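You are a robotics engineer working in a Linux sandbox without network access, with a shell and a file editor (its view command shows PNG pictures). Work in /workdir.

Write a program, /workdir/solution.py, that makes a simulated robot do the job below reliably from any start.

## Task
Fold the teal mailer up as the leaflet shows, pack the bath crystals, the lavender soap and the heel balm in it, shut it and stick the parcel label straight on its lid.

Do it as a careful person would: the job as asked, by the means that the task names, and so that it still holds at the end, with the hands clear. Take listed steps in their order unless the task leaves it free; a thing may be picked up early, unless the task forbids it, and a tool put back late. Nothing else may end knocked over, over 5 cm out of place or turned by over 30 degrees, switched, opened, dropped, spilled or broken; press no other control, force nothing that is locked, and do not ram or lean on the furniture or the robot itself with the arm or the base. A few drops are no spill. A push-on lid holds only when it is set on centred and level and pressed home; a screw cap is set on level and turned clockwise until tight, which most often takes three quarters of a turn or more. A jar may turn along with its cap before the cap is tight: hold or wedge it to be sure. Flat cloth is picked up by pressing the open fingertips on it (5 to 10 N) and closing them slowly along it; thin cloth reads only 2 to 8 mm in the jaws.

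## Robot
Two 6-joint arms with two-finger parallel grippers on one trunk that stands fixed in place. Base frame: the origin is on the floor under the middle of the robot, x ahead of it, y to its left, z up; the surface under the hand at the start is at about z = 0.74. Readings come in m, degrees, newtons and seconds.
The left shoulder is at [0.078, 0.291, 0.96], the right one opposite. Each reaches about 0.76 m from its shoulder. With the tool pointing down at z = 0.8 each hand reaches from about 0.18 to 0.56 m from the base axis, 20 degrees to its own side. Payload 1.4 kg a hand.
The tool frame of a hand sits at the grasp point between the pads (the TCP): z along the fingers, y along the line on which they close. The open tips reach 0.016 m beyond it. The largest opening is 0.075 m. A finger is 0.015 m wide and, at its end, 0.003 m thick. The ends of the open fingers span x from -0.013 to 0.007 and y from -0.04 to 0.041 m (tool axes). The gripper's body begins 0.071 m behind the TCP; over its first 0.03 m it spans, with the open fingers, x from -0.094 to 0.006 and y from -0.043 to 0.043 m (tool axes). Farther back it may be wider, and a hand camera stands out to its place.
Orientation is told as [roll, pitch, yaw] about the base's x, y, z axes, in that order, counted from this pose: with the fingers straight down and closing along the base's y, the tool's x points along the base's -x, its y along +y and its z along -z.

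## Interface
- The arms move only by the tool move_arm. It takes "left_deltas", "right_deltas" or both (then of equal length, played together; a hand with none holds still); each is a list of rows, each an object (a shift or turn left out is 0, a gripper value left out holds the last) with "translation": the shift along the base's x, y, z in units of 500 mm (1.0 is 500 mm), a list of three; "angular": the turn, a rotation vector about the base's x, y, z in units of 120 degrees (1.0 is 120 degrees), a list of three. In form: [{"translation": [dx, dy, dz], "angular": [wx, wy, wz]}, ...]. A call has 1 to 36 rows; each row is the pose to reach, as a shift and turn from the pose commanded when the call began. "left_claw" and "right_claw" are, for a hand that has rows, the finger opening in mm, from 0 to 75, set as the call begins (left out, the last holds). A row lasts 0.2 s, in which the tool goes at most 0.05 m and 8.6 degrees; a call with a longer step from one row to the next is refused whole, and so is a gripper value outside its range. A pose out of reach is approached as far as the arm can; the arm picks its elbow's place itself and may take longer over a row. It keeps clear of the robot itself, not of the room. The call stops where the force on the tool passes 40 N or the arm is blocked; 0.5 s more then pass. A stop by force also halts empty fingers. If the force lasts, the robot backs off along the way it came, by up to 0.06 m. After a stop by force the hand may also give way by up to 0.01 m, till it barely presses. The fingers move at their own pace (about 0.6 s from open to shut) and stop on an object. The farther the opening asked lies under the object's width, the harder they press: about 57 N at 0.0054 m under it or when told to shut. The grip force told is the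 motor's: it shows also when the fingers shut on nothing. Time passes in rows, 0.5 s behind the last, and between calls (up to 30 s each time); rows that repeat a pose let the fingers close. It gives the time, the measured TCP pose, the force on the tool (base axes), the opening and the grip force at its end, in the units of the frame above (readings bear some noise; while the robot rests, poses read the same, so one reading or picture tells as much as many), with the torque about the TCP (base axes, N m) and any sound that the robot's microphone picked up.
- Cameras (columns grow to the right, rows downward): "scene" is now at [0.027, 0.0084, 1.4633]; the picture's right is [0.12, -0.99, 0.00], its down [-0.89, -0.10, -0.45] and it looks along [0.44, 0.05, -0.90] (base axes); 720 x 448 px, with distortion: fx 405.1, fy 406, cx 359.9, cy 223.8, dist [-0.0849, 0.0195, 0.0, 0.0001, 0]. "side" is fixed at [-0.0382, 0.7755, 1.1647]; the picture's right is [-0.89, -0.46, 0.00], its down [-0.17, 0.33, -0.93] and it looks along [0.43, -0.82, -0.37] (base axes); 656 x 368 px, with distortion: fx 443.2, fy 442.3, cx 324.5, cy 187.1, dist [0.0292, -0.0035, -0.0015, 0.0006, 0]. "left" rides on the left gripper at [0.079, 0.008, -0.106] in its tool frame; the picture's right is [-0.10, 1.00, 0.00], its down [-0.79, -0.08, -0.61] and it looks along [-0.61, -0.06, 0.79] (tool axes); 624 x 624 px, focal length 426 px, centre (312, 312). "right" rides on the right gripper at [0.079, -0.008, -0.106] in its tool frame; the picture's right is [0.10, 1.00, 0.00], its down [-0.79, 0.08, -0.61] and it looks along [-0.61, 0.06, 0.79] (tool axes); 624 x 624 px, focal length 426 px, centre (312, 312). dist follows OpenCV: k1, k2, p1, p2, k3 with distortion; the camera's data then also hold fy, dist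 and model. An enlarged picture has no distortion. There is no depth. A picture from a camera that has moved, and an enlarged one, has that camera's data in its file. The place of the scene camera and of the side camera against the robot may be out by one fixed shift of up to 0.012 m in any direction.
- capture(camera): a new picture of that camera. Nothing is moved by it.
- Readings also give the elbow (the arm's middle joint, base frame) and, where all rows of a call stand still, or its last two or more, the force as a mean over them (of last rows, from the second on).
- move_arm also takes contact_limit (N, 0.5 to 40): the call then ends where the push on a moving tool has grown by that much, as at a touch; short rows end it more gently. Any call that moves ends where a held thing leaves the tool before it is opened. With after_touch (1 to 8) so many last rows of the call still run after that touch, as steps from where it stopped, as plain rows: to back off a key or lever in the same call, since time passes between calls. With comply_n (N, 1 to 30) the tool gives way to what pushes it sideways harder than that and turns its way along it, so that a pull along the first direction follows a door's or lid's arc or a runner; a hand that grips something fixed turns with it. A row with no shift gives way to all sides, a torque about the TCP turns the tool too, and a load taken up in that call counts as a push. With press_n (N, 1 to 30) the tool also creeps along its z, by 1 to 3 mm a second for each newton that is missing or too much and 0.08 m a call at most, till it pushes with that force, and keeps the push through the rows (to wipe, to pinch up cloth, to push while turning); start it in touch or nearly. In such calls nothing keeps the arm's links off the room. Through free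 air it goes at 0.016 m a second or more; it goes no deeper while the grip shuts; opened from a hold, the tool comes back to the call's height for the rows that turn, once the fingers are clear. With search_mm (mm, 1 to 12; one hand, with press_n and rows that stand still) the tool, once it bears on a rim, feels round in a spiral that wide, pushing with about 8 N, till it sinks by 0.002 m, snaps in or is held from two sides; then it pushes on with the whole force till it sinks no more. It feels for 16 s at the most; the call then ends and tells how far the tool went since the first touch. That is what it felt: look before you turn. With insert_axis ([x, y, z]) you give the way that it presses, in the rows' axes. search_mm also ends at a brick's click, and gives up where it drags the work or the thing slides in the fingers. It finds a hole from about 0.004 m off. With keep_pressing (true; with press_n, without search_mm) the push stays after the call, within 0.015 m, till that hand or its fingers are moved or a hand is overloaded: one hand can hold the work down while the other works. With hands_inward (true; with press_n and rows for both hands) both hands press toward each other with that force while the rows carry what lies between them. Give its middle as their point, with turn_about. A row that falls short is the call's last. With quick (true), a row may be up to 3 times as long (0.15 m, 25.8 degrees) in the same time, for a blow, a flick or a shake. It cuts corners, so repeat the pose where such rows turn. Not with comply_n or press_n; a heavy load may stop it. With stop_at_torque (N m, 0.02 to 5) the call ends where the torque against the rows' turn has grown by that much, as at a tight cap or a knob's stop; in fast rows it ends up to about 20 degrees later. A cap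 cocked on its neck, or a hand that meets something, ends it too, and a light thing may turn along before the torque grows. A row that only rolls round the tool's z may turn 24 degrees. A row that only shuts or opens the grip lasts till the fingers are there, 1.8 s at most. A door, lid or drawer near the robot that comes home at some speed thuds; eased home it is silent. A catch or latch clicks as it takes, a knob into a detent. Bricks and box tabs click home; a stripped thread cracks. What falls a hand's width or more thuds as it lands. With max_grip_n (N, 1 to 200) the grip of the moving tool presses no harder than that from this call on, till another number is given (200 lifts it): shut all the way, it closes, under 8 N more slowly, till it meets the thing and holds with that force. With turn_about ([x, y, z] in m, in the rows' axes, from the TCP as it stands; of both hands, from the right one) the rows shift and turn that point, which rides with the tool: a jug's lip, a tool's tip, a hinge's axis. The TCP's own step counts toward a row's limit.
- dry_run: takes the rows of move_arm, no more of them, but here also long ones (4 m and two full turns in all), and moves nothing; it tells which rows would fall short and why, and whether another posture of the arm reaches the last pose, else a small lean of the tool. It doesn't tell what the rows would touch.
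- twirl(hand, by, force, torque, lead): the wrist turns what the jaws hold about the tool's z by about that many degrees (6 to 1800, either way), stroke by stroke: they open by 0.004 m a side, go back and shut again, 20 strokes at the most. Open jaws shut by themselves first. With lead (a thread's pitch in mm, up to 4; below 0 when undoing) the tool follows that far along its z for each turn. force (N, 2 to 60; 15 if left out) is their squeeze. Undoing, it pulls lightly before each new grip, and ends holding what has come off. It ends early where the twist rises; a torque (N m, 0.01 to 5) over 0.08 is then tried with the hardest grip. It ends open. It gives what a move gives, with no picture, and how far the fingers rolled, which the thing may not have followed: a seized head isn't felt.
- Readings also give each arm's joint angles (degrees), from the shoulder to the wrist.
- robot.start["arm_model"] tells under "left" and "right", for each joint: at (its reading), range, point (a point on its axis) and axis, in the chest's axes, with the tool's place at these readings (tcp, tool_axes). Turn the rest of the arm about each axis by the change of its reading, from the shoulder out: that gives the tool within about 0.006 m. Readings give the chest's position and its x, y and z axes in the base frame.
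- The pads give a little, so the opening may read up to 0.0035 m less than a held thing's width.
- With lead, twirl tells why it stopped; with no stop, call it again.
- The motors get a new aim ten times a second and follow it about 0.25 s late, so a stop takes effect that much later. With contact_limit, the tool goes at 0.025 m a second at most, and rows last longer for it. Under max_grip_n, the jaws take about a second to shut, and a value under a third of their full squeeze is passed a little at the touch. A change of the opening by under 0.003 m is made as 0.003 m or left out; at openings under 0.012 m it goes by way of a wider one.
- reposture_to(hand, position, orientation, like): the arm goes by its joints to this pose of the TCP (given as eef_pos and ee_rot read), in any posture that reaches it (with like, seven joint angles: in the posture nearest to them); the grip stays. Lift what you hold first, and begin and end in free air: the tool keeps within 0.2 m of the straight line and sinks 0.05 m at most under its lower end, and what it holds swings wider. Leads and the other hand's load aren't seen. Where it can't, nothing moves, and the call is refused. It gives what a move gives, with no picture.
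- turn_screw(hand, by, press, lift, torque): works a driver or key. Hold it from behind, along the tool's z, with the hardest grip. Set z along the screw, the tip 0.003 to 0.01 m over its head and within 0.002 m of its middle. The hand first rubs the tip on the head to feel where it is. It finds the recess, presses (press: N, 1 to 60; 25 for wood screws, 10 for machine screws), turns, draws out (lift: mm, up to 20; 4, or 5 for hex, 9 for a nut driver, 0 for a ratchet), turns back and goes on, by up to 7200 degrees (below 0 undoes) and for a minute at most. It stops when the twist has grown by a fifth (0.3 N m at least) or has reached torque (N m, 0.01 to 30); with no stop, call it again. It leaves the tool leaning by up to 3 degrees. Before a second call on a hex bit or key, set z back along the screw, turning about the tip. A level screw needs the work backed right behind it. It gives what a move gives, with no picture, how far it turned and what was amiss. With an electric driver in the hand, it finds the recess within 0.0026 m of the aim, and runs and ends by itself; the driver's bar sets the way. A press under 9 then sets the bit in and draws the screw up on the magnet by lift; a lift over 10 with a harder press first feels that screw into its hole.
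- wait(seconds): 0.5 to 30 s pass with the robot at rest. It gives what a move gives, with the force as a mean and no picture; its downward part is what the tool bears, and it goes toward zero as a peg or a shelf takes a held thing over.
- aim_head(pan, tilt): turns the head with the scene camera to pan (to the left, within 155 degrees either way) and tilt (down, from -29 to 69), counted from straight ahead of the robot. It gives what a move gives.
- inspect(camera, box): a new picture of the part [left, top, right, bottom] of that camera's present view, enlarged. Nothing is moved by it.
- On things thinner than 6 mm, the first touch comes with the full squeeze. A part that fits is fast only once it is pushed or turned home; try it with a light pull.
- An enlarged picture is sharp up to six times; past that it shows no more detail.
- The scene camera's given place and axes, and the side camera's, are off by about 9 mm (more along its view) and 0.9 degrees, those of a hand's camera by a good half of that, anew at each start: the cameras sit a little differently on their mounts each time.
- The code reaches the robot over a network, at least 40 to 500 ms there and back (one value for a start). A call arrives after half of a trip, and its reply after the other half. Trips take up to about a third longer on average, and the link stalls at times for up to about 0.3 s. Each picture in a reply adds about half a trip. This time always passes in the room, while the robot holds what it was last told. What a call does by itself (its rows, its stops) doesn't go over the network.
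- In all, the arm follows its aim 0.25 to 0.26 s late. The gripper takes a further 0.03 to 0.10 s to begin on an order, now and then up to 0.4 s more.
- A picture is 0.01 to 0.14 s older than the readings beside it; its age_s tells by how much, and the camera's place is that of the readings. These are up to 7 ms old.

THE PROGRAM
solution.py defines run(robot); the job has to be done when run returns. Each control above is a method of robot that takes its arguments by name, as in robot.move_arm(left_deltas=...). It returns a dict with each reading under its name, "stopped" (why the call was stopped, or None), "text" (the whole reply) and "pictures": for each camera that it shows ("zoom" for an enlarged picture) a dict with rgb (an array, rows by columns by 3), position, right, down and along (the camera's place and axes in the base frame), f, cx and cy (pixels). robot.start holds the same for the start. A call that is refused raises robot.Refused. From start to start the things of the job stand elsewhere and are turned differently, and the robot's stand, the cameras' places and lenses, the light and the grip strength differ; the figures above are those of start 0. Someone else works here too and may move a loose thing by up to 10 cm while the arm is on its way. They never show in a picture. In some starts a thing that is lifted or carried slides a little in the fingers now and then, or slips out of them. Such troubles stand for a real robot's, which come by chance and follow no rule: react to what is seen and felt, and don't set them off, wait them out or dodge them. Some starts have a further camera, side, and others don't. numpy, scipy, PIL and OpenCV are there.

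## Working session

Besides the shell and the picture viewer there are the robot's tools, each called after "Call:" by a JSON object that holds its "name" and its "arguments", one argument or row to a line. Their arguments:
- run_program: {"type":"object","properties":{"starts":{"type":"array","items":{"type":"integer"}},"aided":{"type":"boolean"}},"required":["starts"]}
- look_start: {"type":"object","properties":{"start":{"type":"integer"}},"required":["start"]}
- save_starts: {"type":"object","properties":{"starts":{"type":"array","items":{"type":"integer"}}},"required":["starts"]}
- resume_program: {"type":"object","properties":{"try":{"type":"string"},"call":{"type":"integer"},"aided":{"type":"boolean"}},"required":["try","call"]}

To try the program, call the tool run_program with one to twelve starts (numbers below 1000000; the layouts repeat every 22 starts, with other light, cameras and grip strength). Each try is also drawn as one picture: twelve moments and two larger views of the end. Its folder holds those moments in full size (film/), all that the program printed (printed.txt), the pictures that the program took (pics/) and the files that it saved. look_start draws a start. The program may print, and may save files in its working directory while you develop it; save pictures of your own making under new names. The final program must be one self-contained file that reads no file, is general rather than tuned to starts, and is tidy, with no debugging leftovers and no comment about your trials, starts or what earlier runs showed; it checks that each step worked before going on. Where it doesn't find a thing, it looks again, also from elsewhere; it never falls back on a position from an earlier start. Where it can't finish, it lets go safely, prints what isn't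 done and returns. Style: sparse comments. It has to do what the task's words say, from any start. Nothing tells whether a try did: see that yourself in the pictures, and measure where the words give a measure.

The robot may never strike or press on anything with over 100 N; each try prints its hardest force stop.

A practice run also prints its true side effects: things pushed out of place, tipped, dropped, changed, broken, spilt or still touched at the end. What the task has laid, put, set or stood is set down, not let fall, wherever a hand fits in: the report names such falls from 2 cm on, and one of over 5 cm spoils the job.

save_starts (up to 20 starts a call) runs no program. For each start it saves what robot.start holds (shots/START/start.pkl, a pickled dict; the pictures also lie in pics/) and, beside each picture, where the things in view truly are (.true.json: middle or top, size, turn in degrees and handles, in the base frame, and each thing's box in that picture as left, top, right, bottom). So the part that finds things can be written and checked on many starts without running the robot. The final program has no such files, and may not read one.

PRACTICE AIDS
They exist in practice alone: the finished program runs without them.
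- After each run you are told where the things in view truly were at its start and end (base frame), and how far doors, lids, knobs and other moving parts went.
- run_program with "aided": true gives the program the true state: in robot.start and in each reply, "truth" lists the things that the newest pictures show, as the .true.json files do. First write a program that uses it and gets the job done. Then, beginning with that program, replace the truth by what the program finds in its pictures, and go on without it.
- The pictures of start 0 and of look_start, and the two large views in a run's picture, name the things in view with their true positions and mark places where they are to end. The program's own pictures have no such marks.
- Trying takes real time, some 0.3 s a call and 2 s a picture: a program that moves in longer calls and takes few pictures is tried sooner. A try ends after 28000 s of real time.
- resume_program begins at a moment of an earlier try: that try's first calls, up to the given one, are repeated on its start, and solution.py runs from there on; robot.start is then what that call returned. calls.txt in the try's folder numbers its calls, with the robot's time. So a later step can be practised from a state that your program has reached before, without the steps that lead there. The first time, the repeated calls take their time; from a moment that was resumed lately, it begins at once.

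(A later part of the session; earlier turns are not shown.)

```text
truly, parts that move: teal mailer front wall turns from 90 (shut) to 0 (open) degrees: 0 at the start, 0 to 140.1 on the way, 89.5 at the end; teal mailer right inner wall turns from 90 (shut) to 0 (open) degrees: 0 at the start, 0 to 107.4 on the way, 89.5 at the end; teal mailer right wall top turns from 90 (shut) to 0 (open) degrees: 0 at the start, -0.1 to 99.4 on the way, 89.9 at the end; teal mailer right front ear turns from 90 (shut) to 0 (open) degrees: -0 at the start, -11 to 151.3 on the way, 89.5 at the end; teal mailer left front ear turns from 90 (shut) to 0 (open) degrees: -0 at the start, -11 to 151.2 on the way, 89.5 at the end; teal mailer right outer wall turns from 90 (shut) to 0 (open) degrees: -0 at the start, -0.1 to 90.4 on the way, 89.6 at the end; teal mailer left outer wall turns from 90 (shut) to 0 (open) degrees: -0 at the start, -0.1 to 91.1 on the way, 89.6 at the end; teal mailer right back ear turns from 90 (shut) to 0 (open) degrees: 0 at the start, 0 to 154.5 on the way, 89.5 at the end
FAILED 876 Trouble('the mailer was not seen as it should be') (251,420,94.0 tilt22) lid=10 tuck=114 wingL=90 wingR=95

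start 4: the program ran to its end; ended at 1348 s after 726 calls; force stops 0; side effects: none; picture: runs/092_start4/film.png
truly, at the start (base frame, m): teal mailer middle [0.464, 0.093, 0.741], turned -56.0 degrees; bath crystals middle [0.656, 0.384, 0.748], turned 33.0 degrees; teal mailer inside top [0.468, 0.095, 0.743], turned -56.0 degrees; lavender soap middle [0.532, 0.432, 0.748], turned -21.0 degrees; heel balm middle [0.447, -0.185, 0.748], turned -79.0 degrees; parcel label middle [0.682, -0.272, 0.815], turned -62.0 degrees; teal mailer left inner wall middle [0.352, 0.257, 0.741], turned to 0.0 degrees (shut 90.0, open 0.0); teal mailer left wall top middle [0.371, 0.229, 0.741], turned to 0.0 degrees (shut 90.0, open 0.0); teal mailer left outer wall middle [0.391, 0.2, 0.741], turned to -0.0 degrees (shut 90.0, open 0.0); teal mailer left back ear middle [0.469, 0.243, 0.741], turned to 0.0 degrees (shut 90.0, open 0.0); teal mailer left front ear middle [0.322, 0.142, 0.741], turned to -0.0 degrees (shut 90.0, open 0.0); teal mailer left lid wing middle [0.55, 0.286, 0.741], turned to 0.0 degrees (shut 90.0, open 0.0)
truly, at the end (base frame, m): teal mailer middle [0.481, 0.045, 0.741], turned -126.0 degrees; bath crystals middle [0.401, 0.413, 0.748], turned 19.0 degrees; teal mailer inside top [0.484, 0.043, 0.743], turned -126.0 degrees; lavender soap middle [0.532, 0.432, 0.748], turned -21.0 degrees; heel balm middle [0.45, -0.381, 0.748], turned 167.0 degrees; parcel label middle [0.682, -0.272, 0.815], turned -62.0 degrees; teal mailer right inner wall middle [0.363, -0.115, 0.753], turned to 13.3 degrees (shut 90.0, open 0.0); teal mailer right lid wing middle [0.533, -0.131, 0.826], turned to 0.7 degrees (shut 90.0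, open 0.0); teal mailer right wall top middle [0.383, -0.088, 0.745], turned to -0.7 degrees (shut 90.0, open 0.0); teal mailer left front ear middle [0.508, 0.143, 0.774], turned to 88.6 degrees (shut 90.0, open 0.0); teal mailer left inner wall middle [0.553, 0.143, 0.815], turned to 70.7 degrees (shut 90.0, open 0.0); teal mailer front wall middle [0.43, 0.082, 0.773], turned to 83.6 degrees (shut 90.0, open 0.0); teal mailer left wall top middle [0.565, 0.16, 0.791], turned to 19.8 degrees (shut 90.0, open 0.0); teal mailer right back ear middle [0.471, -0.074, 0.781], turned to 75.1 degrees (shut 90.0, open 0.0); teal mailer right outer wall middle [0.404, -0.06, 0.743], turned to 2.9 degrees (shut 90.0, open 0.0); teal mailer left outer wall middle [0.552, 0.142, 0.765], turned to 46.7 degrees (shut 90.0, open 0.0)
truly, parts that move: teal mailer left inner wall turns from 90 (shut) to 0 (open) degrees: 0 at the start, 0 to 123.5 on the way, 70.7 at the end; teal mailer left wall top turns from 90 (shut) to 0 (open) degrees: 0 at the start, 0 to 62.5 on the way, 19.8 at the end; teal mailer left outer wall turns from 90 (shut) to 0 (open) degrees: -0 at the start, -0.1 to 91.6 on the way, 46.7 at the end; teal mailer left back ear turns from 90 (shut) to 0 (open) degrees: 0 at the start, 0 to 157.9 on the way, 84.1 at the end; teal mailer left front ear turns from 90 (shut) to 0 (open) degrees: -0 at the start, -9.8 to 151.7 on the way, 88.6 at the end; teal mailer left lid wing turns from 90 (shut) to 0 (open) degrees: 0 at the start, 0 to 1.4 on the way, 1.2 at the end; teal mailer back wall turns from 90 (shut) to 0 (open) degrees: -0 at the start, -0 to 88.4 on the way, 43.9 at the end; teal mailer front wall turns from 90 (shut) to 0 (open) degrees: 0 at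 the start, 0 to 139.6 on the way, 83.6 at the end
FAILED 726 Trouble('a side wall is not rolled in') (481,45,-36.0) back=55 beR=75 front=84 innerL=71 innerR=13 lid=-11 outerL=47 outerR=3 topL=20

start 6: the program ran to its end; ended at 1686 s after 875 calls; force stops 0; side effects: none; picture: runs/092_start6/film.png
truly, at the start (base frame, m): teal mailer middle [0.402, 0.114, 0.741], turned -119.0 degrees; bath crystals middle [0.573, 0.451, 0.748], turned -167.0 degrees; teal mailer inside top [0.406, 0.113, 0.743], turned -119.0 degrees; lavender soap middle [0.671, 0.297, 0.748], turned 116.0 degrees; heel balm middle [0.565, -0.14, 0.748], turned -167.0 degrees; parcel label middle [0.571, -0.278, 0.815], turned -122.0 degrees; teal mailer left front ear middle [0.382, 0.264, 0.741], turned to -0.0 degrees (shut 90.0, open 0.0); teal mailer front wall middle [0.323, 0.158, 0.741], turned to 0.0 degrees (shut 90.0, open 0.0); teal mailer left outer wall middle [0.465, 0.229, 0.741], turned to -0.0 degrees (shut 90.0, open 0.0); teal mailer left wall top middle [0.481, 0.259, 0.741], turned to 0.0 degrees (shut 90.0, open 0.0); teal mailer left inner wall middle [0.498, 0.289, 0.741], turned to 0.0 degrees (shut 90.0, open 0.0); teal mailer right front ear middle [0.266, 0.051, 0.741], turned to -0.0 degrees (shut 90.0, open 0.0); teal mailer left back ear middle [0.538, 0.178, 0.741], turned to 0.0 degrees (shut 90.0, open 0.0); teal mailer back wall middle [0.482, 0.071, 0.741], turned to -0.0 degrees (shut 90.0, open 0.0); teal mailer right outer wall middle [0.34, 0.0, 0.741], turned to -0.0 degrees (shut 90.0, open 0.0); label feeder middle [0.599, -0.295, 0.777], turned -122.0 degrees
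truly, at the end (base frame, m): teal mailer middle [0.393, -0.004, 0.741], turned -92.0 degrees; bath crystals middle [0.393, 0.032, 0.751], turned 178.0 degrees; teal mailer inside top [0.397, -0.005, 0.743], turned -92.0 degrees; lavender soap middle [0.393, -0.035, 0.751], turned 178.0 degrees; heel balm middle [0.395, 0.026, 0.767], turned 178.0 degrees; parcel label middle [0.398, -0.022, 0.805], turned -91.0 degrees; teal mailer right wall top middle [0.391, -0.1, 0.805], turned to 89.9 degrees (shut 90.0, open 0.0); teal mailer left wall top middle [0.396, 0.091, 0.805], turned to 87.0 degrees (shut 90.0, open 0.0); teal mailer right front ear middle [0.358, -0.099, 0.772], turned to 89.5 degrees (shut 90.0, open 0.0); teal mailer left front ear middle [0.363, 0.092, 0.772], turned to 89.5 degrees (shut 90.0, open 0.0); teal mailer right outer wall middle [0.391, -0.103, 0.773], turned to 89.6 degrees (shut 90.0, open 0.0); teal mailer left outer wall middle [0.396, 0.094, 0.773], turned to 89.6 degrees (shut 90.0, open 0.0); teal mailer right inner wall middle [0.391, -0.096, 0.774], turned to 89.4 degrees (shut 90.0, open 0.0); label feeder middle [0.599, -0.295, 0.777], turned -122.0 degrees; teal mailer right lid wing middle [0.392, -0.089, 0.779], turned to 95.0 degrees (shut 90.0, open 0.0); teal mailer left inner wall middle [0.396, 0.087, 0.774], turned to 92.4 degrees (shut 90.0, open 0.0)
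truly, parts that move: teal mailer left front ear turns from 90 (shut) to 0 (open) degrees: -0 at the start, -11.1 to 152.1 on the way, 89.5 at the end; teal mailer front wall turns from 90 (shut) to 0 (open) degrees: 0 at the start, 0 to 140.2 on the way, 89.4 at the end; teal mailer left outer wall turns from 90 (shut) to 0 (open) degrees: -0 at the start, -0.1 to 90.7 on the way, 89.6 at the end; teal mailer left wall top turns from 90 (shut) to 0 (open) degrees: 0 at the start, 0 to 89.8 on the way, 87 at the end; teal mailer left inner wall turns from 90 (shut) to 0 (open) degrees: 0 at the start, 0 to 116.7 on the way, 92.4 at the end; teal mailer right front ear turns from 90 (shut) to 0 (open) degrees: -0 at the start, -11.1 to 151.7 on the way, 89.5 at the end; teal mailer left back ear turns from 90 (shut) to 0 (open) degrees: 0 at the start, 0 to 160.3 on the way, 89.5 at the end; teal mailer back wall turns from 90 (shut) to 0 (open) degrees: -0 at the start, -0 to 91.2 on the way, 90.8 at the end
DONE 875 t=1684 real 2132

start 7: the program ran to its end; ended at 1771 s after 892 calls; force stops 2, the hardest at 40 N; side effects: none; picture: runs/092_start7/film.png
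truly, at the start (base frame, m): teal mailer middle [0.43, 0.1, 0.741], turned -117.0 degrees; bath crystals middle [0.449, 0.386, 0.748], turned 62.0 degrees; teal mailer inside top [0.434, 0.098, 0.743], turned -117.0 degrees; lavender soap middle [0.645, 0.344, 0.748], turned -28.0 degrees; heel balm middle [0.379, -0.383, 0.748], turned -79.0 degrees; parcel label middle [0.536, -0.32, 0.815], turned -86.0 degrees; label feeder middle [0.569, -0.318, 0.777], turned -86.0 degrees; teal mailer left front ear middle [0.405, 0.248, 0.741], turned to -0.0 degrees (shut 90.0, open 0.0); teal mailer left inner wall middle [0.52, 0.278, 0.741], turned to 0.0 degrees (shut 90.0, open 0.0); teal mailer left wall top middle [0.504, 0.247, 0.741], turned to 0.0 degrees (shut 90.0, open 0.0); teal mailer front wall middle [0.35, 0.141, 0.741], turned to 0.0 degrees (shut 90.0, open 0.0); teal mailer left outer wall middle [0.489, 0.216, 0.741], turned to -0.0 degrees (shut 90.0, open 0.0)
truly, at the end (base frame, m): teal mailer middle [0.398, -0.006, 0.741], turned -91.0 degrees; bath crystals middle [0.395, 0.028, 0.751], turned -2.0 degrees; lavender soap middle [0.398, -0.039, 0.751], turned -2.0 degrees; heel balm middle [0.399, 0.023, 0.767], turned 0.0 degrees; parcel label middle [0.401, -0.021, 0.805], turned -90.0 degrees; label feeder middle [0.569, -0.318, 0.777], turned -86.0 degrees; teal mailer right wall top middle [0.396, -0.102, 0.805], turned to 89.1 degrees (shut 90.0, open 0.0); teal mailer left wall top middle [0.399, 0.089, 0.805], turned to 87.3 degrees (shut 90.0, open 0.0); teal mailer right front ear middle [0.363, -0.101, 0.772], turned to 89.5 degrees (shut 90.0, open 0.0); teal mailer right outer wall middle [0.396, -0.105, 0.773], turned to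 89.6 degrees (shut 90.0, open 0.0); teal mailer left front ear middle [0.366, 0.089, 0.772], turned to 89.5 degrees (shut 90.0, open 0.0); teal mailer right inner wall middle [0.396, -0.098, 0.774], turned to 90.2 degrees (shut 90.0, open 0.0); teal mailer left outer wall middle [0.399, 0.092, 0.773], turned to 89.6 degrees (shut 90.0, open 0.0); teal mailer right lid wing middle [0.398, -0.092, 0.779], turned to 92.8 degrees (shut 90.0, open 0.0); teal mailer left inner wall middle [0.399, 0.085, 0.774], turned to 92.0 degrees (shut 90.0, open 0.0); teal mailer left lid wing middle [0.4, 0.08, 0.779], turned to 90.9 degrees (shut 90.0, open 0.0)
truly, parts that move: teal mailer left front ear turns from 90 (shut) to 0 (open) degrees: -0 at the start, -10.9 to 151.3 on the way, 89.5 at the end; teal mailer left inner wall turns from 90 (shut) to 0 (open) degrees: 0 at the start, 0 to 123.8 on the way, 92 at the end; teal mailer left wall top turns from 90 (shut) to 0 (open) degrees: 0 at the start, 0 to 90.9 on the way, 87.3 at the end; teal mailer front wall turns from 90 (shut) to 0 (open) degrees: 0 at the start, 0 to 140.1 on the way, 89.4 at the end; teal mailer left outer wall turns from 90 (shut) to 0 (open) degrees: -0 at the start, -0.1 to 91.3 on the way, 89.6 at the end; teal mailer left back ear turns from 90 (shut) to 0 (open) degrees: 0 at the start, 0 to 157.9 on the way, 89.5 at the end; teal mailer right front ear turns from 90 (shut) to 0 (open) degrees: -0 at the start, -10.9 to 151.2 on the way, 89.5 at the end; teal mailer right inner wall turns from 90 (shut) to 0 (open) degrees: 0 at the start, 0 to 108.8 on the way, 90.2 at the end
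DONE 892 t=1770 real 2248

start 8: the program ran to its end; ended at 1962 s after 899 calls; force stops 0; side effects: none; picture: runs/092_start8/film.png
truly, at the start (base frame, m): teal mailer middle [0.362, 0.006, 0.741], turned -74.0 degrees; bath crystals middle [0.54, 0.295, 0.748], turned -168.0 degrees; teal mailer inside top [0.366, 0.007, 0.743], turned -74.0 degrees; lavender soap middle [0.41, 0.428, 0.748], turned 11.0 degrees; heel balm middle [0.413, -0.346, 0.748], turned 74.0 degrees; parcel label middle [0.529, -0.183, 0.815], turned -119.0 degrees; teal mailer right front ear middle [0.31, -0.136, 0.741], turned to -0.0 degrees (shut 90.0, open 0.0); teal mailer left inner wall middle [0.306, 0.197, 0.741], turned to 0.0 degrees (shut 90.0, open 0.0); teal mailer left wall top middle [0.316, 0.164, 0.741], turned to 0.0 degrees (shut 90.0, open 0.0); teal mailer left outer wall middle [0.326, 0.13, 0.741], turned to -0.0 degrees (shut 90.0, open 0.0); teal mailer right outer wall middle [0.398, -0.119, 0.741], turned to -0.0 degrees (shut 90.0, open 0.0); teal mailer left back ear middle [0.414, 0.147, 0.741], turned to 0.0 degrees (shut 90.0, open 0.0); teal mailer right wall top middle [0.408, -0.153, 0.741], turned to 0.0 degrees (shut 90.0, open 0.0); teal mailer front wall middle [0.275, -0.02, 0.741], turned to 0.0 degrees (shut 90.0, open 0.0); teal mailer right inner wall middle [0.418, -0.186, 0.741], turned to 0.0 degrees (shut 90.0, open 0.0); teal mailer left front ear middle [0.242, 0.097, 0.741], turned to -0.0 degrees (shut 90.0, open 0.0)
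truly, at the end (base frame, m): teal mailer middle [0.38, 0.004, 0.741], turned -89.0 degrees; bath crystals middle [0.382, 0.039, 0.751], turned -178.0 degrees; teal mailer inside top [0.384, 0.004, 0.743], turned -89.0 degrees; lavender soap middle [0.383, -0.028, 0.751], turned 2.0 degrees; heel balm middle [0.383, 0.032, 0.767], turned 1.0 degrees; parcel label middle [0.385, -0.015, 0.805], turned -87.0 degrees; teal mailer right wall top middle [0.382, -0.091, 0.805], turned to 89.0 degrees (shut 90.0, open 0.0); teal mailer left wall top middle [0.377, 0.1, 0.805], turned to 85.2 degrees (shut 90.0, open 0.0); teal mailer right front ear middle [0.349, -0.092, 0.772], turned to 89.5 degrees (shut 90.0, open 0.0); teal mailer left front ear middle [0.344, 0.099, 0.772], turned to 89.5 degrees (shut 90.0, open 0.0); teal mailer right outer wall middle [0.382, -0.094, 0.773], turned to 89.6 degrees (shut 90.0, open 0.0); teal mailer left outer wall middle [0.377, 0.103, 0.773], turned to 89.6 degrees (shut 90.0, open 0.0); teal mailer right inner wall middle [0.382, -0.087, 0.774], turned to 90.3 degrees (shut 90.0, open 0.0); teal mailer left inner wall middle [0.377, 0.096, 0.774], turned to 94.1 degrees (shut 90.0, open 0.0); teal mailer right lid wing middle [0.383, -0.081, 0.779], turned to 93.0 degrees (shut 90.0, open 0.0); teal mailer left lid wing middle [0.378, 0.091, 0.779], turned to 90.4 degrees (shut 90.0, open 0.0)
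truly, parts that move: teal mailer right front ear turns from 90 (shut) to 0 (open) degrees: -0 at the start, -12.2 to 151.5 on the way, 89.5 at the end; teal mailer left inner wall turns from 90 (shut) to 0 (open) degrees: 0 at the start, 0 to 121.8 on the way, 94.1 at the end; teal mailer left wall top turns from 90 (shut) to 0 (open) degrees: 0 at the start, -0.3 to 89.9 on the way, 85.2 at the end; teal mailer left outer wall turns from 90 (shut) to 0 (open) degrees: -0 at the start, -0.1 to 90.7 on the way, 89.6 at the end; teal mailer right outer wall turns from 90 (shut) to 0 (open) degrees: -0 at the start, -0.1 to 90.4 on the way, 89.6 at the end; teal mailer left back ear turns from 90 (shut) to 0 (open) degrees: 0 at the start, 0 to 156.6 on the way, 89.5 at the end; teal mailer right wall top turns from 90 (shut) to 0 (open) degrees: 0 at the start, 0 to 98.5 on the way, 89 at the end; teal mailer front wall turns from 90 (shut) to 0 (open) degrees: 0 at the start, 0 to 140.7 on the way, 89.4 at the end
DONE 899 t=1960 real 2388

start 9: the program ran to its end; ended at 1355 s after 616 calls; force stops 2, the hardest at 49 N; side effects: none; picture: runs/092_start9/film.png
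truly, at the start (base frame, m): teal mailer middle [0.392, 0.098, 0.741], turned -94.0 degrees; bath crystals middle [0.552, 0.483, 0.748], turned 148.0 degrees; teal mailer inside top [0.396, 0.098, 0.743], turned -94.0 degrees; lavender soap middle [0.58, 0.33, 0.748], turned 148.0 degrees; heel balm middle [0.462, -0.228, 0.748], turned -18.0 degrees; parcel label middle [0.587, -0.288, 0.815], turned -50.0 degrees; teal mailer left inner wall middle [0.404, 0.297, 0.741], turned to 0.0 degrees (shut 90.0, open 0.0); teal mailer left front ear middle [0.31, 0.224, 0.741], turned to -0.0 degrees (shut 90.0, open 0.0); teal mailer left wall top middle [0.402, 0.262, 0.741], turned to 0.0 degrees (shut 90.0, open 0.0); teal mailer right inner wall middle [0.379, -0.101, 0.741], turned to 0.0 degrees (shut 90.0, open 0.0); teal mailer left outer wall middle [0.4, 0.228, 0.741], turned to -0.0 degrees (shut 90.0, open 0.0); label feeder middle [0.612, -0.267, 0.777], turned -50.0 degrees; teal mailer right wall top middle [0.382, -0.067, 0.741], turned to 0.0 degrees (shut 90.0, open 0.0)
truly, at the end (base frame, m): teal mailer middle [0.382, -0.013, 0.741], turned -92.0 degrees; bath crystals middle [0.383, 0.022, 0.751], turned 177.0 degrees; teal mailer inside top [0.386, -0.013, 0.743], turned -92.0 degrees; lavender soap middle [0.382, -0.046, 0.751], turned 176.0 degrees; heel balm middle [0.388, 0.017, 0.767], turned -2.0 degrees; parcel label middle [0.587, -0.288, 0.815], turned -50.0 degrees; teal mailer right lid wing middle [0.437, -0.126, 0.863], turned to 0.3 degrees (shut 90.0, open 0.0); teal mailer left lid wing middle [0.446, 0.095, 0.863], turned to 0.8 degrees (shut 90.0, open 0.0); teal mailer left wall top middle [0.386, 0.082, 0.805], turned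 to 86.8 degrees (shut 90.0, open 0.0); teal mailer right wall top middle [0.378, -0.108, 0.805], turned to 89.6 degrees (shut 90.0, open 0.0); teal mailer left front ear middle [0.353, 0.084, 0.772], turned to 89.5 degrees (shut 90.0, open 0.0); teal mailer right front ear middle [0.345, -0.107, 0.772], turned to 89.5 degrees (shut 90.0, open 0.0); teal mailer left outer wall middle [0.386, 0.086, 0.773], turned to 89.6 degrees (shut 90.0, open 0.0); teal mailer right outer wall middle [0.378, -0.111, 0.773], turned to 89.6 degrees (shut 90.0, open 0.0); teal mailer left inner wall middle [0.386, 0.078, 0.774], turned to 92.6 degrees (shut 90.0, open 0.0); teal mailer right inner wall middle [0.378, -0.104, 0.774], turned to 89.8 degrees (shut 90.0, open 0.0)
truly, parts that move: teal mailer left inner wall turns from 90 (shut) to 0 (open) degrees: 0 at the start, 0 to 123.1 on the way, 92.6 at the end; teal mailer left front ear turns from 90 (shut) to 0 (open) degrees: -0 at the start, -9.7 to 152.3 on the way, 89.5 at the end; teal mailer left wall top turns from 90 (shut) to 0 (open) degrees: 0 at the start, 0 to 90.2 on the way, 86.8 at the end; teal mailer right inner wall turns from 90 (shut) to 0 (open) degrees: 0 at the start, 0 to 110.9 on the way, 89.8 at the end; teal mailer left outer wall turns from 90 (shut) to 0 (open) degrees: -0 at the start, -0.3 to 91 on the way, 89.6 at the end; teal mailer right wall top turns from 90 (shut) to 0 (open) degrees: 0 at the start, -0.1 to 99.1 on the way, 89.6 at the end; teal mailer left back ear turns from 90 (shut) to 0 (open) degrees: 0 at the start, 0 to 158.7 on the way, 89.6 at the end; teal mailer front wall turns from 90 (shut) to 0 (open) degrees: 0 at the start, 0 to 139.5 on the way, 89.4 at the end
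FAILED 616 Trouble('the wingL is not folded') (382,-13,-2.0)

start 16: the program ran to its end; ended at 189 s after 142 calls; force stops 0; side effects: none; picture: runs/092_start16/film.png
truly, at the start (base frame, m): teal mailer middle [0.459, 0.049, 0.741], turned -107.0 degrees; bath crystals middle [0.663, 0.353, 0.748], turned 122.0 degrees; teal mailer inside top [0.462, 0.048, 0.743], turned -107.0 degrees; lavender soap middle [0.348, 0.304, 0.748], turned 152.0 degrees; heel balm middle [0.346, -0.333, 0.748], turned -159.0 degrees; parcel label middle [0.539, -0.324, 0.815], turned -81.0 degrees; teal mailer left front ear middle [0.408, 0.19, 0.741], turned to -0.0 degrees (shut 90.0, open 0.0); teal mailer right front ear middle [0.338, -0.042, 0.741], turned to -0.0 degrees (shut 90.0, open 0.0); teal mailer right inner wall middle [0.401, -0.142, 0.741], turned to 0.0 degrees (shut 90.0, open 0.0); teal mailer right wall top middle [0.411, -0.109, 0.741], turned to 0.0 degrees (shut 90.0, open 0.0); teal mailer right outer wall middle [0.421, -0.076, 0.741], turned to -0.0 degrees (shut 90.0, open 0.0); teal mailer front wall middle [0.372, 0.075, 0.741], turned to 0.0 degrees (shut 90.0, open 0.0); teal mailer left outer wall middle [0.496, 0.173, 0.741], turned to -0.0 degrees (shut 90.0, open 0.0); teal mailer left wall top middle [0.506, 0.207, 0.741], turned to 0.0 degrees (shut 90.0, open 0.0); teal mailer left inner wall middle [0.516, 0.24, 0.741], turned to 0.0 degrees (shut 90.0, open 0.0); teal mailer right back ear middle [0.509, -0.093, 0.741], turned to 0.0 degrees (shut 90.0, open 0.0)
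truly, at the end (base frame, m): teal mailer middle [0.459, 0.049, 0.741], turned -107.0 degrees; bath crystals middle [0.663, 0.353, 0.748], turned 122.0 degrees; teal mailer inside top [0.462, 0.048, 0.743], turned -107.0 degrees; lavender soap middle [0.348, 0.304, 0.748], turned 152.0 degrees; heel balm middle [0.346, -0.333, 0.748], turned -159.0 degrees; parcel label middle [0.539, -0.324, 0.815], turned -81.0 degrees; teal mailer left front ear middle [0.408, 0.19, 0.741], turned to -0.0 degrees (shut 90.0, open 0.0); label feeder middle [0.572, -0.319, 0.777], turned -81.0 degrees; teal mailer right inner wall middle [0.401, -0.142, 0.741], turned to 0.0 degrees (shut 90.0, open 0.0); teal mailer left inner wall middle [0.516, 0.24, 0.741], turned to 0.0 degrees (shut 90.0, open 0.0); teal mailer left wall top middle [0.506, 0.207, 0.741], turned to 0.0 degrees (shut 90.0, open 0.0); teal mailer right wall top middle [0.411, -0.109, 0.741], turned to 0.0 degrees (shut 90.0, open 0.0); teal mailer left outer wall middle [0.496, 0.173, 0.741], turned to -0.0 degrees (shut 90.0, open 0.0); teal mailer right outer wall middle [0.421, -0.076, 0.741], turned to -0.0 degrees (shut 90.0, open 0.0); teal mailer front wall middle [0.372, 0.075, 0.741], turned to 0.0 degrees (shut 90.0, open 0.0); teal mailer right front ear middle [0.338, -0.042, 0.741], turned to -0.0 degrees (shut 90.0, open 0.0)
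truly, parts that move: teal mailer left front ear turns from 90 (shut) to 0 (open) degrees: -0 at the start, -0 to -0 on the way, -0 at the end; teal mailer right front ear turns from 90 (shut) to 0 (open) degrees: -0 at the start, -0 to -0 on the way, -0 at the end; teal mailer right inner wall turns from 90 (shut) to 0 (open) degrees: 0 at the start, 0 to 0 on the way, 0 at the end; teal mailer right wall top turns from 90 (shut) to 0 (open) degrees: 0 at the start, 0 to 0 on the way, 0 at the end; teal mailer right outer wall turns from 90 (shut) to 0 (open) degrees: -0 at the start, -0 to -0 on the way, -0 at the end; teal mailer front wall turns from 90 (shut) to 0 (open) degrees: 0 at the start, 0 to 0 on the way, 0 at the end; teal mailer left outer wall turns from 90 (shut) to 0 (open) degrees: -0 at the start, -0 to -0 on the way, -0 at the end; teal mailer left wall top turns from 90 (shut) to 0 (open) degrees: 0 at the start, 0 to 0 on the way, 0 at the end
FAILED 142 Trouble('a carton lies in the way') (459,49,-17.0)

start 18: the program ran to its end; ended at 798 s after 337 calls; force stops 0; side effects: none; picture: runs/092_start18/film.png
truly, at the start (base frame, m): teal mailer middle [0.428, 0.13, 0.741], turned -83.0 degrees; bath crystals middle [0.658, 0.394, 0.748], turned 46.0 degrees; teal mailer inside top [0.432, 0.13, 0.743], turned -83.0 degrees; lavender soap middle [0.404, 0.451, 0.748], turned -23.0 degrees; heel balm middle [0.339, -0.203, 0.748], turned 144.0 degrees; parcel label middle [0.581, -0.113, 0.815], turned -109.0 degrees; teal mailer right front ear middle [0.354, -0.001, 0.741], turned to -0.0 degrees (shut 90.0, open 0.0); teal mailer right wall top middle [0.448, -0.034, 0.741], turned to 0.0 degrees (shut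 90.0, open 0.0); teal mailer right inner wall middle [0.452, -0.068, 0.741], turned to 0.0 degrees (shut 90.0, open 0.0); teal mailer right outer wall middle [0.443, 0.001, 0.741], turned to -0.0 degrees (shut 90.0, open 0.0); teal mailer left front ear middle [0.325, 0.24, 0.741], turned to -0.0 degrees (shut 90.0, open 0.0); teal mailer front wall middle [0.339, 0.119, 0.741], turned to 0.0 degrees (shut 90.0, open 0.0); teal mailer left outer wall middle [0.413, 0.259, 0.741], turned to -0.0 degrees (shut 90.0, open 0.0); teal mailer left wall top middle [0.409, 0.293, 0.741], turned to 0.0 degrees (shut 90.0, open 0.0); teal mailer left inner wall middle [0.405, 0.327, 0.741], turned to 0.0 degrees (shut 90.0, open 0.0); teal mailer left back ear middle [0.503, 0.261, 0.741], turned to 0.0 degrees (shut 90.0, open 0.0)
truly, at the end (base frame, m): teal mailer middle [0.398, 0.114, 0.742], turned -91.0 degrees; bath crystals middle [0.658, 0.394, 0.748], turned 46.0 degrees; teal mailer inside top [0.402, 0.114, 0.743], turned -91.0 degrees; lavender soap middle [0.52, 0.412, 0.748], turned 13.0 degrees; heel balm middle [0.424, -0.386, 0.748], turned 167.0 degrees; parcel label middle [0.581, -0.113, 0.815], turned -109.0 degrees; teal mailer left inner wall middle [0.401, 0.313, 0.742], turned to -0.0 degrees (shut 90.0, open 0.0); teal mailer left wall top middle [0.401, 0.279, 0.742], turned to 0.3 degrees (shut 90.0, open 0.0); teal mailer left front ear middle [0.362, 0.209, 0.775], turned to 90.6 degrees (shut 90.0, open 0.0); teal mailer left outer wall middle [0.4, 0.244, 0.742], turned to -0.0 degrees (shut 90.0, open 0.0); teal mailer left back ear middle [0.489, 0.205, 0.768], turned to 95.8 degrees (shut 90.0, open 0.0); teal mailer front wall middle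 [0.335, 0.115, 0.772], turned to 81.7 degrees (shut 90.0, open 0.0); teal mailer right inner wall middle [0.395, -0.085, 0.742], turned to -0.0 degrees (shut 90.0, open 0.0); teal mailer left lid wing middle [0.58, 0.222, 0.742], turned to 0.3 degrees (shut 90.0, open 0.0); teal mailer back wall middle [0.489, 0.113, 0.742], turned to -0.0 degrees (shut 90.0, open 0.0)
truly, parts that move: teal mailer right front ear turns from 90 (shut) to 0 (open) degrees: -0 at the start, -8.4 to 151.4 on the way, 90.1 at the end; teal mailer right wall top turns from 90 (shut) to 0 (open) degrees: 0 at the start, 0 to 0.3 on the way, 0.3 at the end; teal mailer right inner wall turns from 90 (shut) to 0 (open) degrees: 0 at the start, 0 to 0 on the way, -0 at the end; teal mailer right outer wall turns from 90 (shut) to 0 (open) degrees: -0 at the start, -0 to 1.1 on the way, 0 at the end; teal mailer left front ear turns from 90 (shut) to 0 (open) degrees: -0 at the start, -8.4 to 152.1 on the way, 90.6 at the end; teal mailer front wall turns from 90 (shut) to 0 (open) degrees: 0 at the start, 0 to 138.9 on the way, 81.7 at the end; teal mailer left outer wall turns from 90 (shut) to 0 (open) degrees: -0 at the start, -0 to 0.2 on the way, -0 at the end; teal mailer left wall top turns from 90 (shut) to 0 (open) degrees: 0 at the start, 0 to 0.3 on the way, 0.3 at the end
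FAILED 337 Trouble('the back earR does not stand') (398,114,-1.0) beL=96 front=82
```

```bash
cd /workdir; for s in 9 16 18; do echo "== $s"; grep -v "^ \|^$\|pick\|aside\|^[0-9]* [lr] " runs/092_start$s/log.txt | cut -c1-140 | tail -7; done; echo == 3;  grep -A70 "CK tilt" runs/092_start3/log.txt | cut -c1-120 | sed -n '1,48p'
```

```text
== 9
616 TROUBLE the right hand cannot reach [ 0.27 -0.42  0.99] (382,-13,-2.0) 
616 angle wingL 0.919 true 0.8 @(390,1,-0)
616 TROUBLE the right hand cannot reach [ 0.27 -0.42  0.99] (382,-13,-2.0) 
616 angle wingL 0.921 true 0.8 @(390,1,-0)
616 TROUBLE the right hand cannot reach [ 0.27 -0.42  0.99] (382,-13,-2.0) 
616 angle wingL 0.921 true 0.8 @(390,1,-0)
FAILED 616 Trouble('the wingL is not folded') (382,-13,-2.0) 
== 16
79 TROUBLE the heel balm is not where it was (459,49,-17.0) lid=-90
90 TROUBLE the heel balm is not where it was (459,49,-17.0) lid=-90
101 TROUBLE the heel balm is not where it was (459,49,-17.0) lid=-90
112 TROUBLE the heel balm is not where it was (459,49,-17.0) lid=-90
123 TROUBLE the heel balm is not where it was (459,49,-17.0) lid=-90
134 TROUBLE the heel balm is not where it was (459,49,-17.0) lid=-90
FAILED 142 Trouble('a carton lies in the way') (459,49,-17.0) 
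== 18
310 TROUBLE the right hand cannot reach [ 0.481 -0.034  0.761] (399,114,-1.0) beL=96 front=82
315 angle back earR 17.644 true None @(397,112,-0)
321 TROUBLE the right hand cannot reach [ 0.48  -0.034  0.761] (398,114,-1.0) beL=96 front=82
326 angle back earR 17.411 true None @(397,113,-0)
332 TROUBLE the right hand cannot reach [ 0.48  -0.034  0.761] (398,114,-1.0) beL=96 front=82
337 angle back earR 17.229 true None @(397,113,-0)
FAILED 337 Trouble('the back earR does not stand') (398,114,-1.0) beL=96 front=82
== 3
CK tilt 833 | est (379,3,0.5) lid=19 tuck=78 wingL=96 wingR=96 | true (381,3,1.0) lid=18 wingL=90 wingR=95
834 l 17,3,200 at 17,6,200 F-3,1,-1 w44.4  (381,3,1.0) lid=17 tuck=73
835 l 17,3,183 at 18,2,188 F-0,1,-0 w44.4  (381,3,1.0) lid=17 tuck=73
836 l 17,3,183 at 18,4,185 F-0,0,1 w44.4  (381,3,1.0) lid=17 tuck=73
837 l 11,3,165 at 10,4,169 F1,-1,1 w44.4  (381,3,1.0) lid=20 tuck=80
838 l -2,3,155 at -2,5,157 F1,-1,3 w44.4  (381,3,1.0) lid=28 tuck=86
839 l -13,3,143 at -13,4,144 F0,-1,1 w44.4  (381,3,1.0) lid=36 tuck=88
840 l -22,3,130 at -24,4,130 F1,-2,2 w44.5  (381,3,1.0) lid=41 tuck=92
841 l -23,3,120 at -20,3,118 F-2,1,2 w62.2  (380,3,1.0) lid=39 tuck=100
842 l -21,3,108 at -17,3,111 F0,-0,4 w75.0  (380,3,1.0) lid=35 tuck=102
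843 l -24,3,104 at -18,1,107 F1,-2,4 w75.0  (380,3,1.0) lid=37 tuck=104
844 l -24,3,104 at -19,1,106 F2,0,3 w75.0  (380,3,1.0) lid=38 tuck=104
845 l -20,3,97 at -19,1,102 F1,-1,6 w75.0  (380,3,1.0) lid=40 tuck=106
846 l -20,3,97 at -18,1,101 F1,-1,6 w75.0  (380,3,1.0) lid=40 tuck=106
847 l -16,3,94 at -16,2,97 F1,-1,5 w71.3  (380,3,1.0) lid=42 tuck=112
848 l -13,3,91 at -12,2,94 F1,-1,5 w68.0  (379,3,1.0) lid=39 tuck=118
849 l -11,3,89 at -6,2,92 F1,-2,4 w62.0  (377,3,1.0) lid=34 tuck=124
850 l -12,3,86 at -7,2,90 F2,-1,6 w62.2  (377,3,1.0) lid=36 tuck=125
851 l -13,3,82 at -8,2,87 F0,-1,6 w62.2  (377,3,1.0) lid=40 tuck=125
852 l -13,3,78 at -10,2,84 F2,-1,6 w62.2  (377,3,1.0) lid=43 tuck=125
853 l -14,3,74 at -10,2,81 F0,-0,6 w62.2  (377,3,1.0) lid=46 tuck=125
854 l -14,3,71 at -11,1,78 F1,0,8 w62.2  (377,3,1.0) lid=49 tuck=125
855 l -15,3,67 at -11,2,74 F0,-1,6 w62.2  (377,3,1.0) lid=52 tuck=126
856 l -25,3,76 at -8,2,85 F-1,2,6 w63.3  (377,3,1.0) lid=39 tuck=124
857 l -32,3,79 at -11,1,88 F0,1,7 w75.0  (377,3,1.0) lid=33 tuck=110
858 l -33,3,74 at -10,1,85 F2,-0,9 w75.0  (377,3,1.0) lid=34 tuck=112
859 l -34,3,68 at -10,1,81 F2,1,12 w75.0  (377,3,1.0) lid=36 tuck=114
860 l -34,3,64 at -8,1,77 F1,2,14 w75.0  (377,3,1.0) lid=37 tuck=117
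861 l -34,3,63 at -7,1,71 F2,2,15 w75.0  (377,3,1.0) lid=40 tuck=122
862 l -34,3,63 at -7,1,71 F1,2,15 w75.0  (377,3,1.0) lid=40 tuck=122
863 l -34,3,63 at -6,-1,75 F-0,3,6 w75.0  (373,2,1.0) lid=37 tuck=121
864 l -34,3,140 at -36,9,136 F1,0,-4 w75.0  (359,13,4.0 tilt17) lid=10 tuck=115
867 observe (289,581,-49.1)  0.200 0.438 TRUE (250,419,94.0 tilt22) lid=10 tuck=115 wingL=90 wingR=95 
870 observe (268,581,-47.7)  0.021 0.294 TRUE (250,420,95.0 tilt22) lid=10 tuck=115 wingL=90 wingR=95 
873 observe (379,3,0.5)  0.000 0.000 TRUE (251,420,94.0 tilt22) lid=10 tuck=115 wingL=90 wingR=95 
876 observe (318,639,-39.4)  0.055 0.468 TRUE (251,420,94.0 tilt22) lid=10 tuck=114 wingL=90 wingR=95 
FAILED 876 Trouble('the mailer was not seen as it should be') (251,420,94.0 tilt22) lid=10 tuck=114 wingL=90 wingR=95
  File "solution.py", line 823, in until
    while not done():
              ~~~~^^
  File "solution.py", line 1410, in <lambda>
    self.until('the lid is not shut', lambda: self.lid_angle() > 86,
                                              ~~~~~~~~~~~~~~^^
  File "solution.py", line 1377, in lid_angle
    self.observe('lid', rivals=[{'lid': lid} for lid in range(-15, 50, 18)] + [{'lid': 91, 'tuck': 89}])
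    ~~~~~~~~~~~~^^^^^^^^^^^^^^^^^^^^^^^^^^^^^^^^^^^^^^^^^^^^^^^^^^^^^^^^^^^^^^^^^^^^^^^^^^^^^^^^^^^^^^^^
  File "solution.py", line 882, in observe
    raise Trouble('the mailer was not seen as it should be')
```

```bash
cd /workdir; for s in 1 2 3 4 6 7 8 9; do echo "$s: $(grep "seat\|TROUBLE\|CK tilt\|CK wall\|angle lid" runs/092_start$s/log.txt | sed 's/ | est.*//; s/true.*//; s/^[0-9]* //; s/seat 0.00/s/; s/00 / /; s/angle //' | cut -c1-70 | tr '\n' ';')"; done; cat runs/092_start*/log.txt | grep "line" | awk '{n=$3; i=4; if($4 ~ /^ear/){n=$3 $4; i=5}; t=$(i+2); split($(i+5),a,"@"); printf "%s %d/%s %s\n", n,$i,t,a[1]}' | sort | awk '{s[$1]=s[$1] " " substr($2,1,8) "(" $3 ")"} END{for(k in s) print k, s[k]}'
```

```text
1: CK wall 383;s9 29.7 0 ;s9 31.4 2 ;CK wall478 478;seat 0.019 7.4 0 ;seat 0.017 7.3 0 ;s9 33.9 2 ;lid -12.819 ;lid 19.976 ;lid 19.936 ;CK tilt 763;lid 88.915 ;
2: CK wall 363;s9 31.7 0 ;s9 32.4 2 ;CK wall457 457;seat 0.019 5.6 0 ;seat 0.018 8.5 0 ;s9 35.9 2 ;lid -10.657 ;lid 18.265 ;lid 18.216 ;CK tilt 727;lid 90.909 ;
3: TROUBLE the heel balm is not where it was (436,49,-30.0) ;CK wall 378;s9 28.0 0 ;s9 32.5 0 ;s9 34.0 0 ;s9 31.6 0 ;s9 31.7 2 ;CK wall537 537;seat 0.018 7.7 0 ;seat 0.017 7.8 0 ;seat 0.015 5.7 0 ;s9 29.2 2 ;lid -11.475 ;lid 19.515 ;lid 19.495 ;CK tilt 833;
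4: CK wall 371;s9 29.8 0 ;s9 31.9 0 ;s9 35.8 0 ;s8 27.3 0 ;s8 30.2 0 ;s8 32.5 0 ;s8 28.7 0 ;s8 31.2 0 ;s8 34.3 0 ;TROUBLE the tabs of a side wall did not click home (415,15,3.0) front=;CK wall606 606;seat 0.061 19.7 0 ;seat 0.061 17.3 0 ;seat 0.061 17.9 0 ;s0 0.9 0 ;s0 0.3 0 ;s0 0.7 0 ;s0 0.6 0 ;s0 1.1 0 ;s0 1.4 0 ;TROUBLE the tabs of a side wall did not click home (483,48,-36.0) back;
6: CK wall 343;s9 29.2 0 ;s9 32.2 2 ;CK wall436 436;seat 0.018 7.4 0 ;seat 0.017 7.1 0 ;seat 0.016 7.5 0 ;s9 30.5 2 ;lid -12.272 ;lid 19.305 ;lid 19.265 ;CK tilt 775;lid 88.692 ;
7: CK wall 361;s9 32.7 0 ;s9 31.8 0 ;s9 4.1 2 ;CK wall466 466;seat 0.018 6.4 0 ;seat 0.016 7.4 0 ;seat 0.014 6.9 0 ;s9 30.6 2 ;TROUBLE the carton slipped out of the fingers (401,-3,0.0) ;TROUBLE the bath crystals is not where it was (401,-3,0.0) ;lid -12.803 ;lid 20.070 ;lid 20.027 ;CK tilt 791;lid 88.461 ;
8: TROUBLE the bath crystals is not where it was (362,6,16.0) ;CK wall 424;s9 28.0 0 ;s9 32.6 2 ;CK wall523 523;s9 29.1 2 ;lid -11.210 ;lid 20.903 ;lid 20.841 ;CK tilt 800;lid 88.642 ;
9: CK wall 346;s9 28.4 0 ;s9 33.6 2 ;CK wall453 453;seat 0.019 7.9 0 ;seat 0.017 8.4 0 ;s9 37.4 2 ;TROUBLE the right hand cannot reach [ 0.27 -0.42  0.99] (382,-13,-2.0);TROUBLE the right hand cannot reach [ 0.27 -0.42  0.99] (382,-13,-2.0);TROUBLE the right hand cannot reach [ 0.27 -0.42  0.99] (382,-13,-2.0);
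wingR  92/91.9(0.45) 94/93.1(0.53) 94/93.3(0.48) 96/95.2(0.54) 96/95.3(0.51) 96/95.4(0.54)
line  1095/sta() 1238/fol() 1245/fol() 1377/lid() 1406/clo() 1410/<la() 1604/mak() 1813/pre() 1814/<la() 1814/<la() 1815/<la() 1821/who() 1821/who() 1821/who() 823/unti() 825/unti() 825/unti() 825/unti() 825/unti() 882/obse()
tuck  76/None(0.44) 76/None(0.49) 76/None(0.49) 78/None(0.44) 80/None(0.47) 80/None(0.48)
front  54/52.3(0.39) 82/83.0(0.47) 82/83.10(0.41) 82/83.10(0.46) 82/83.3(0.47) 82/83.68(0.48) 84/83.4(0.50) 84/83.68(0.40) 84/83.68(0.47) 84/84.0(0.47)
backearR  94/None(0.38) 94/None(0.43) 94/None(0.43) 94/None(0.49) 96/None(0.40) 96/None(0.41) 96/None(0.41) 96/None(0.49)
frontearL  90/90.5(0.52) 90/91.1(0.52) 92/90.6(0.55) 92/90.8(0.50) 92/90.8(0.52) 92/90.9(0.51) 92/91.1(0.56) 94/90.5(0.42) 94/91.2(0.42)
wingL  92/91.2(0.48) 92/92.3(0.47) 92/92.3(0.49) 94/93.5(0.48) 96/95.3(0.51) 96/95.5(0.44)
backearL  94/94.4(0.37) 94/95.1(0.49) 96/94.4(0.47) 96/95.0(0.36) 96/95.3(0.44) 96/95.6(0.49) 96/96.1(0.44) 96/96.7(0.50) 96/97.2(0.33)
frontearR  90/90.4(0.58) 90/90.6(0.56) 90/None(0.56) 92/90.1(0.51) 92/90.3(0.50) 92/90.5(0.55) 92/90.6(0.48) 92/90.9(0.57) 92/None(0.49)
```

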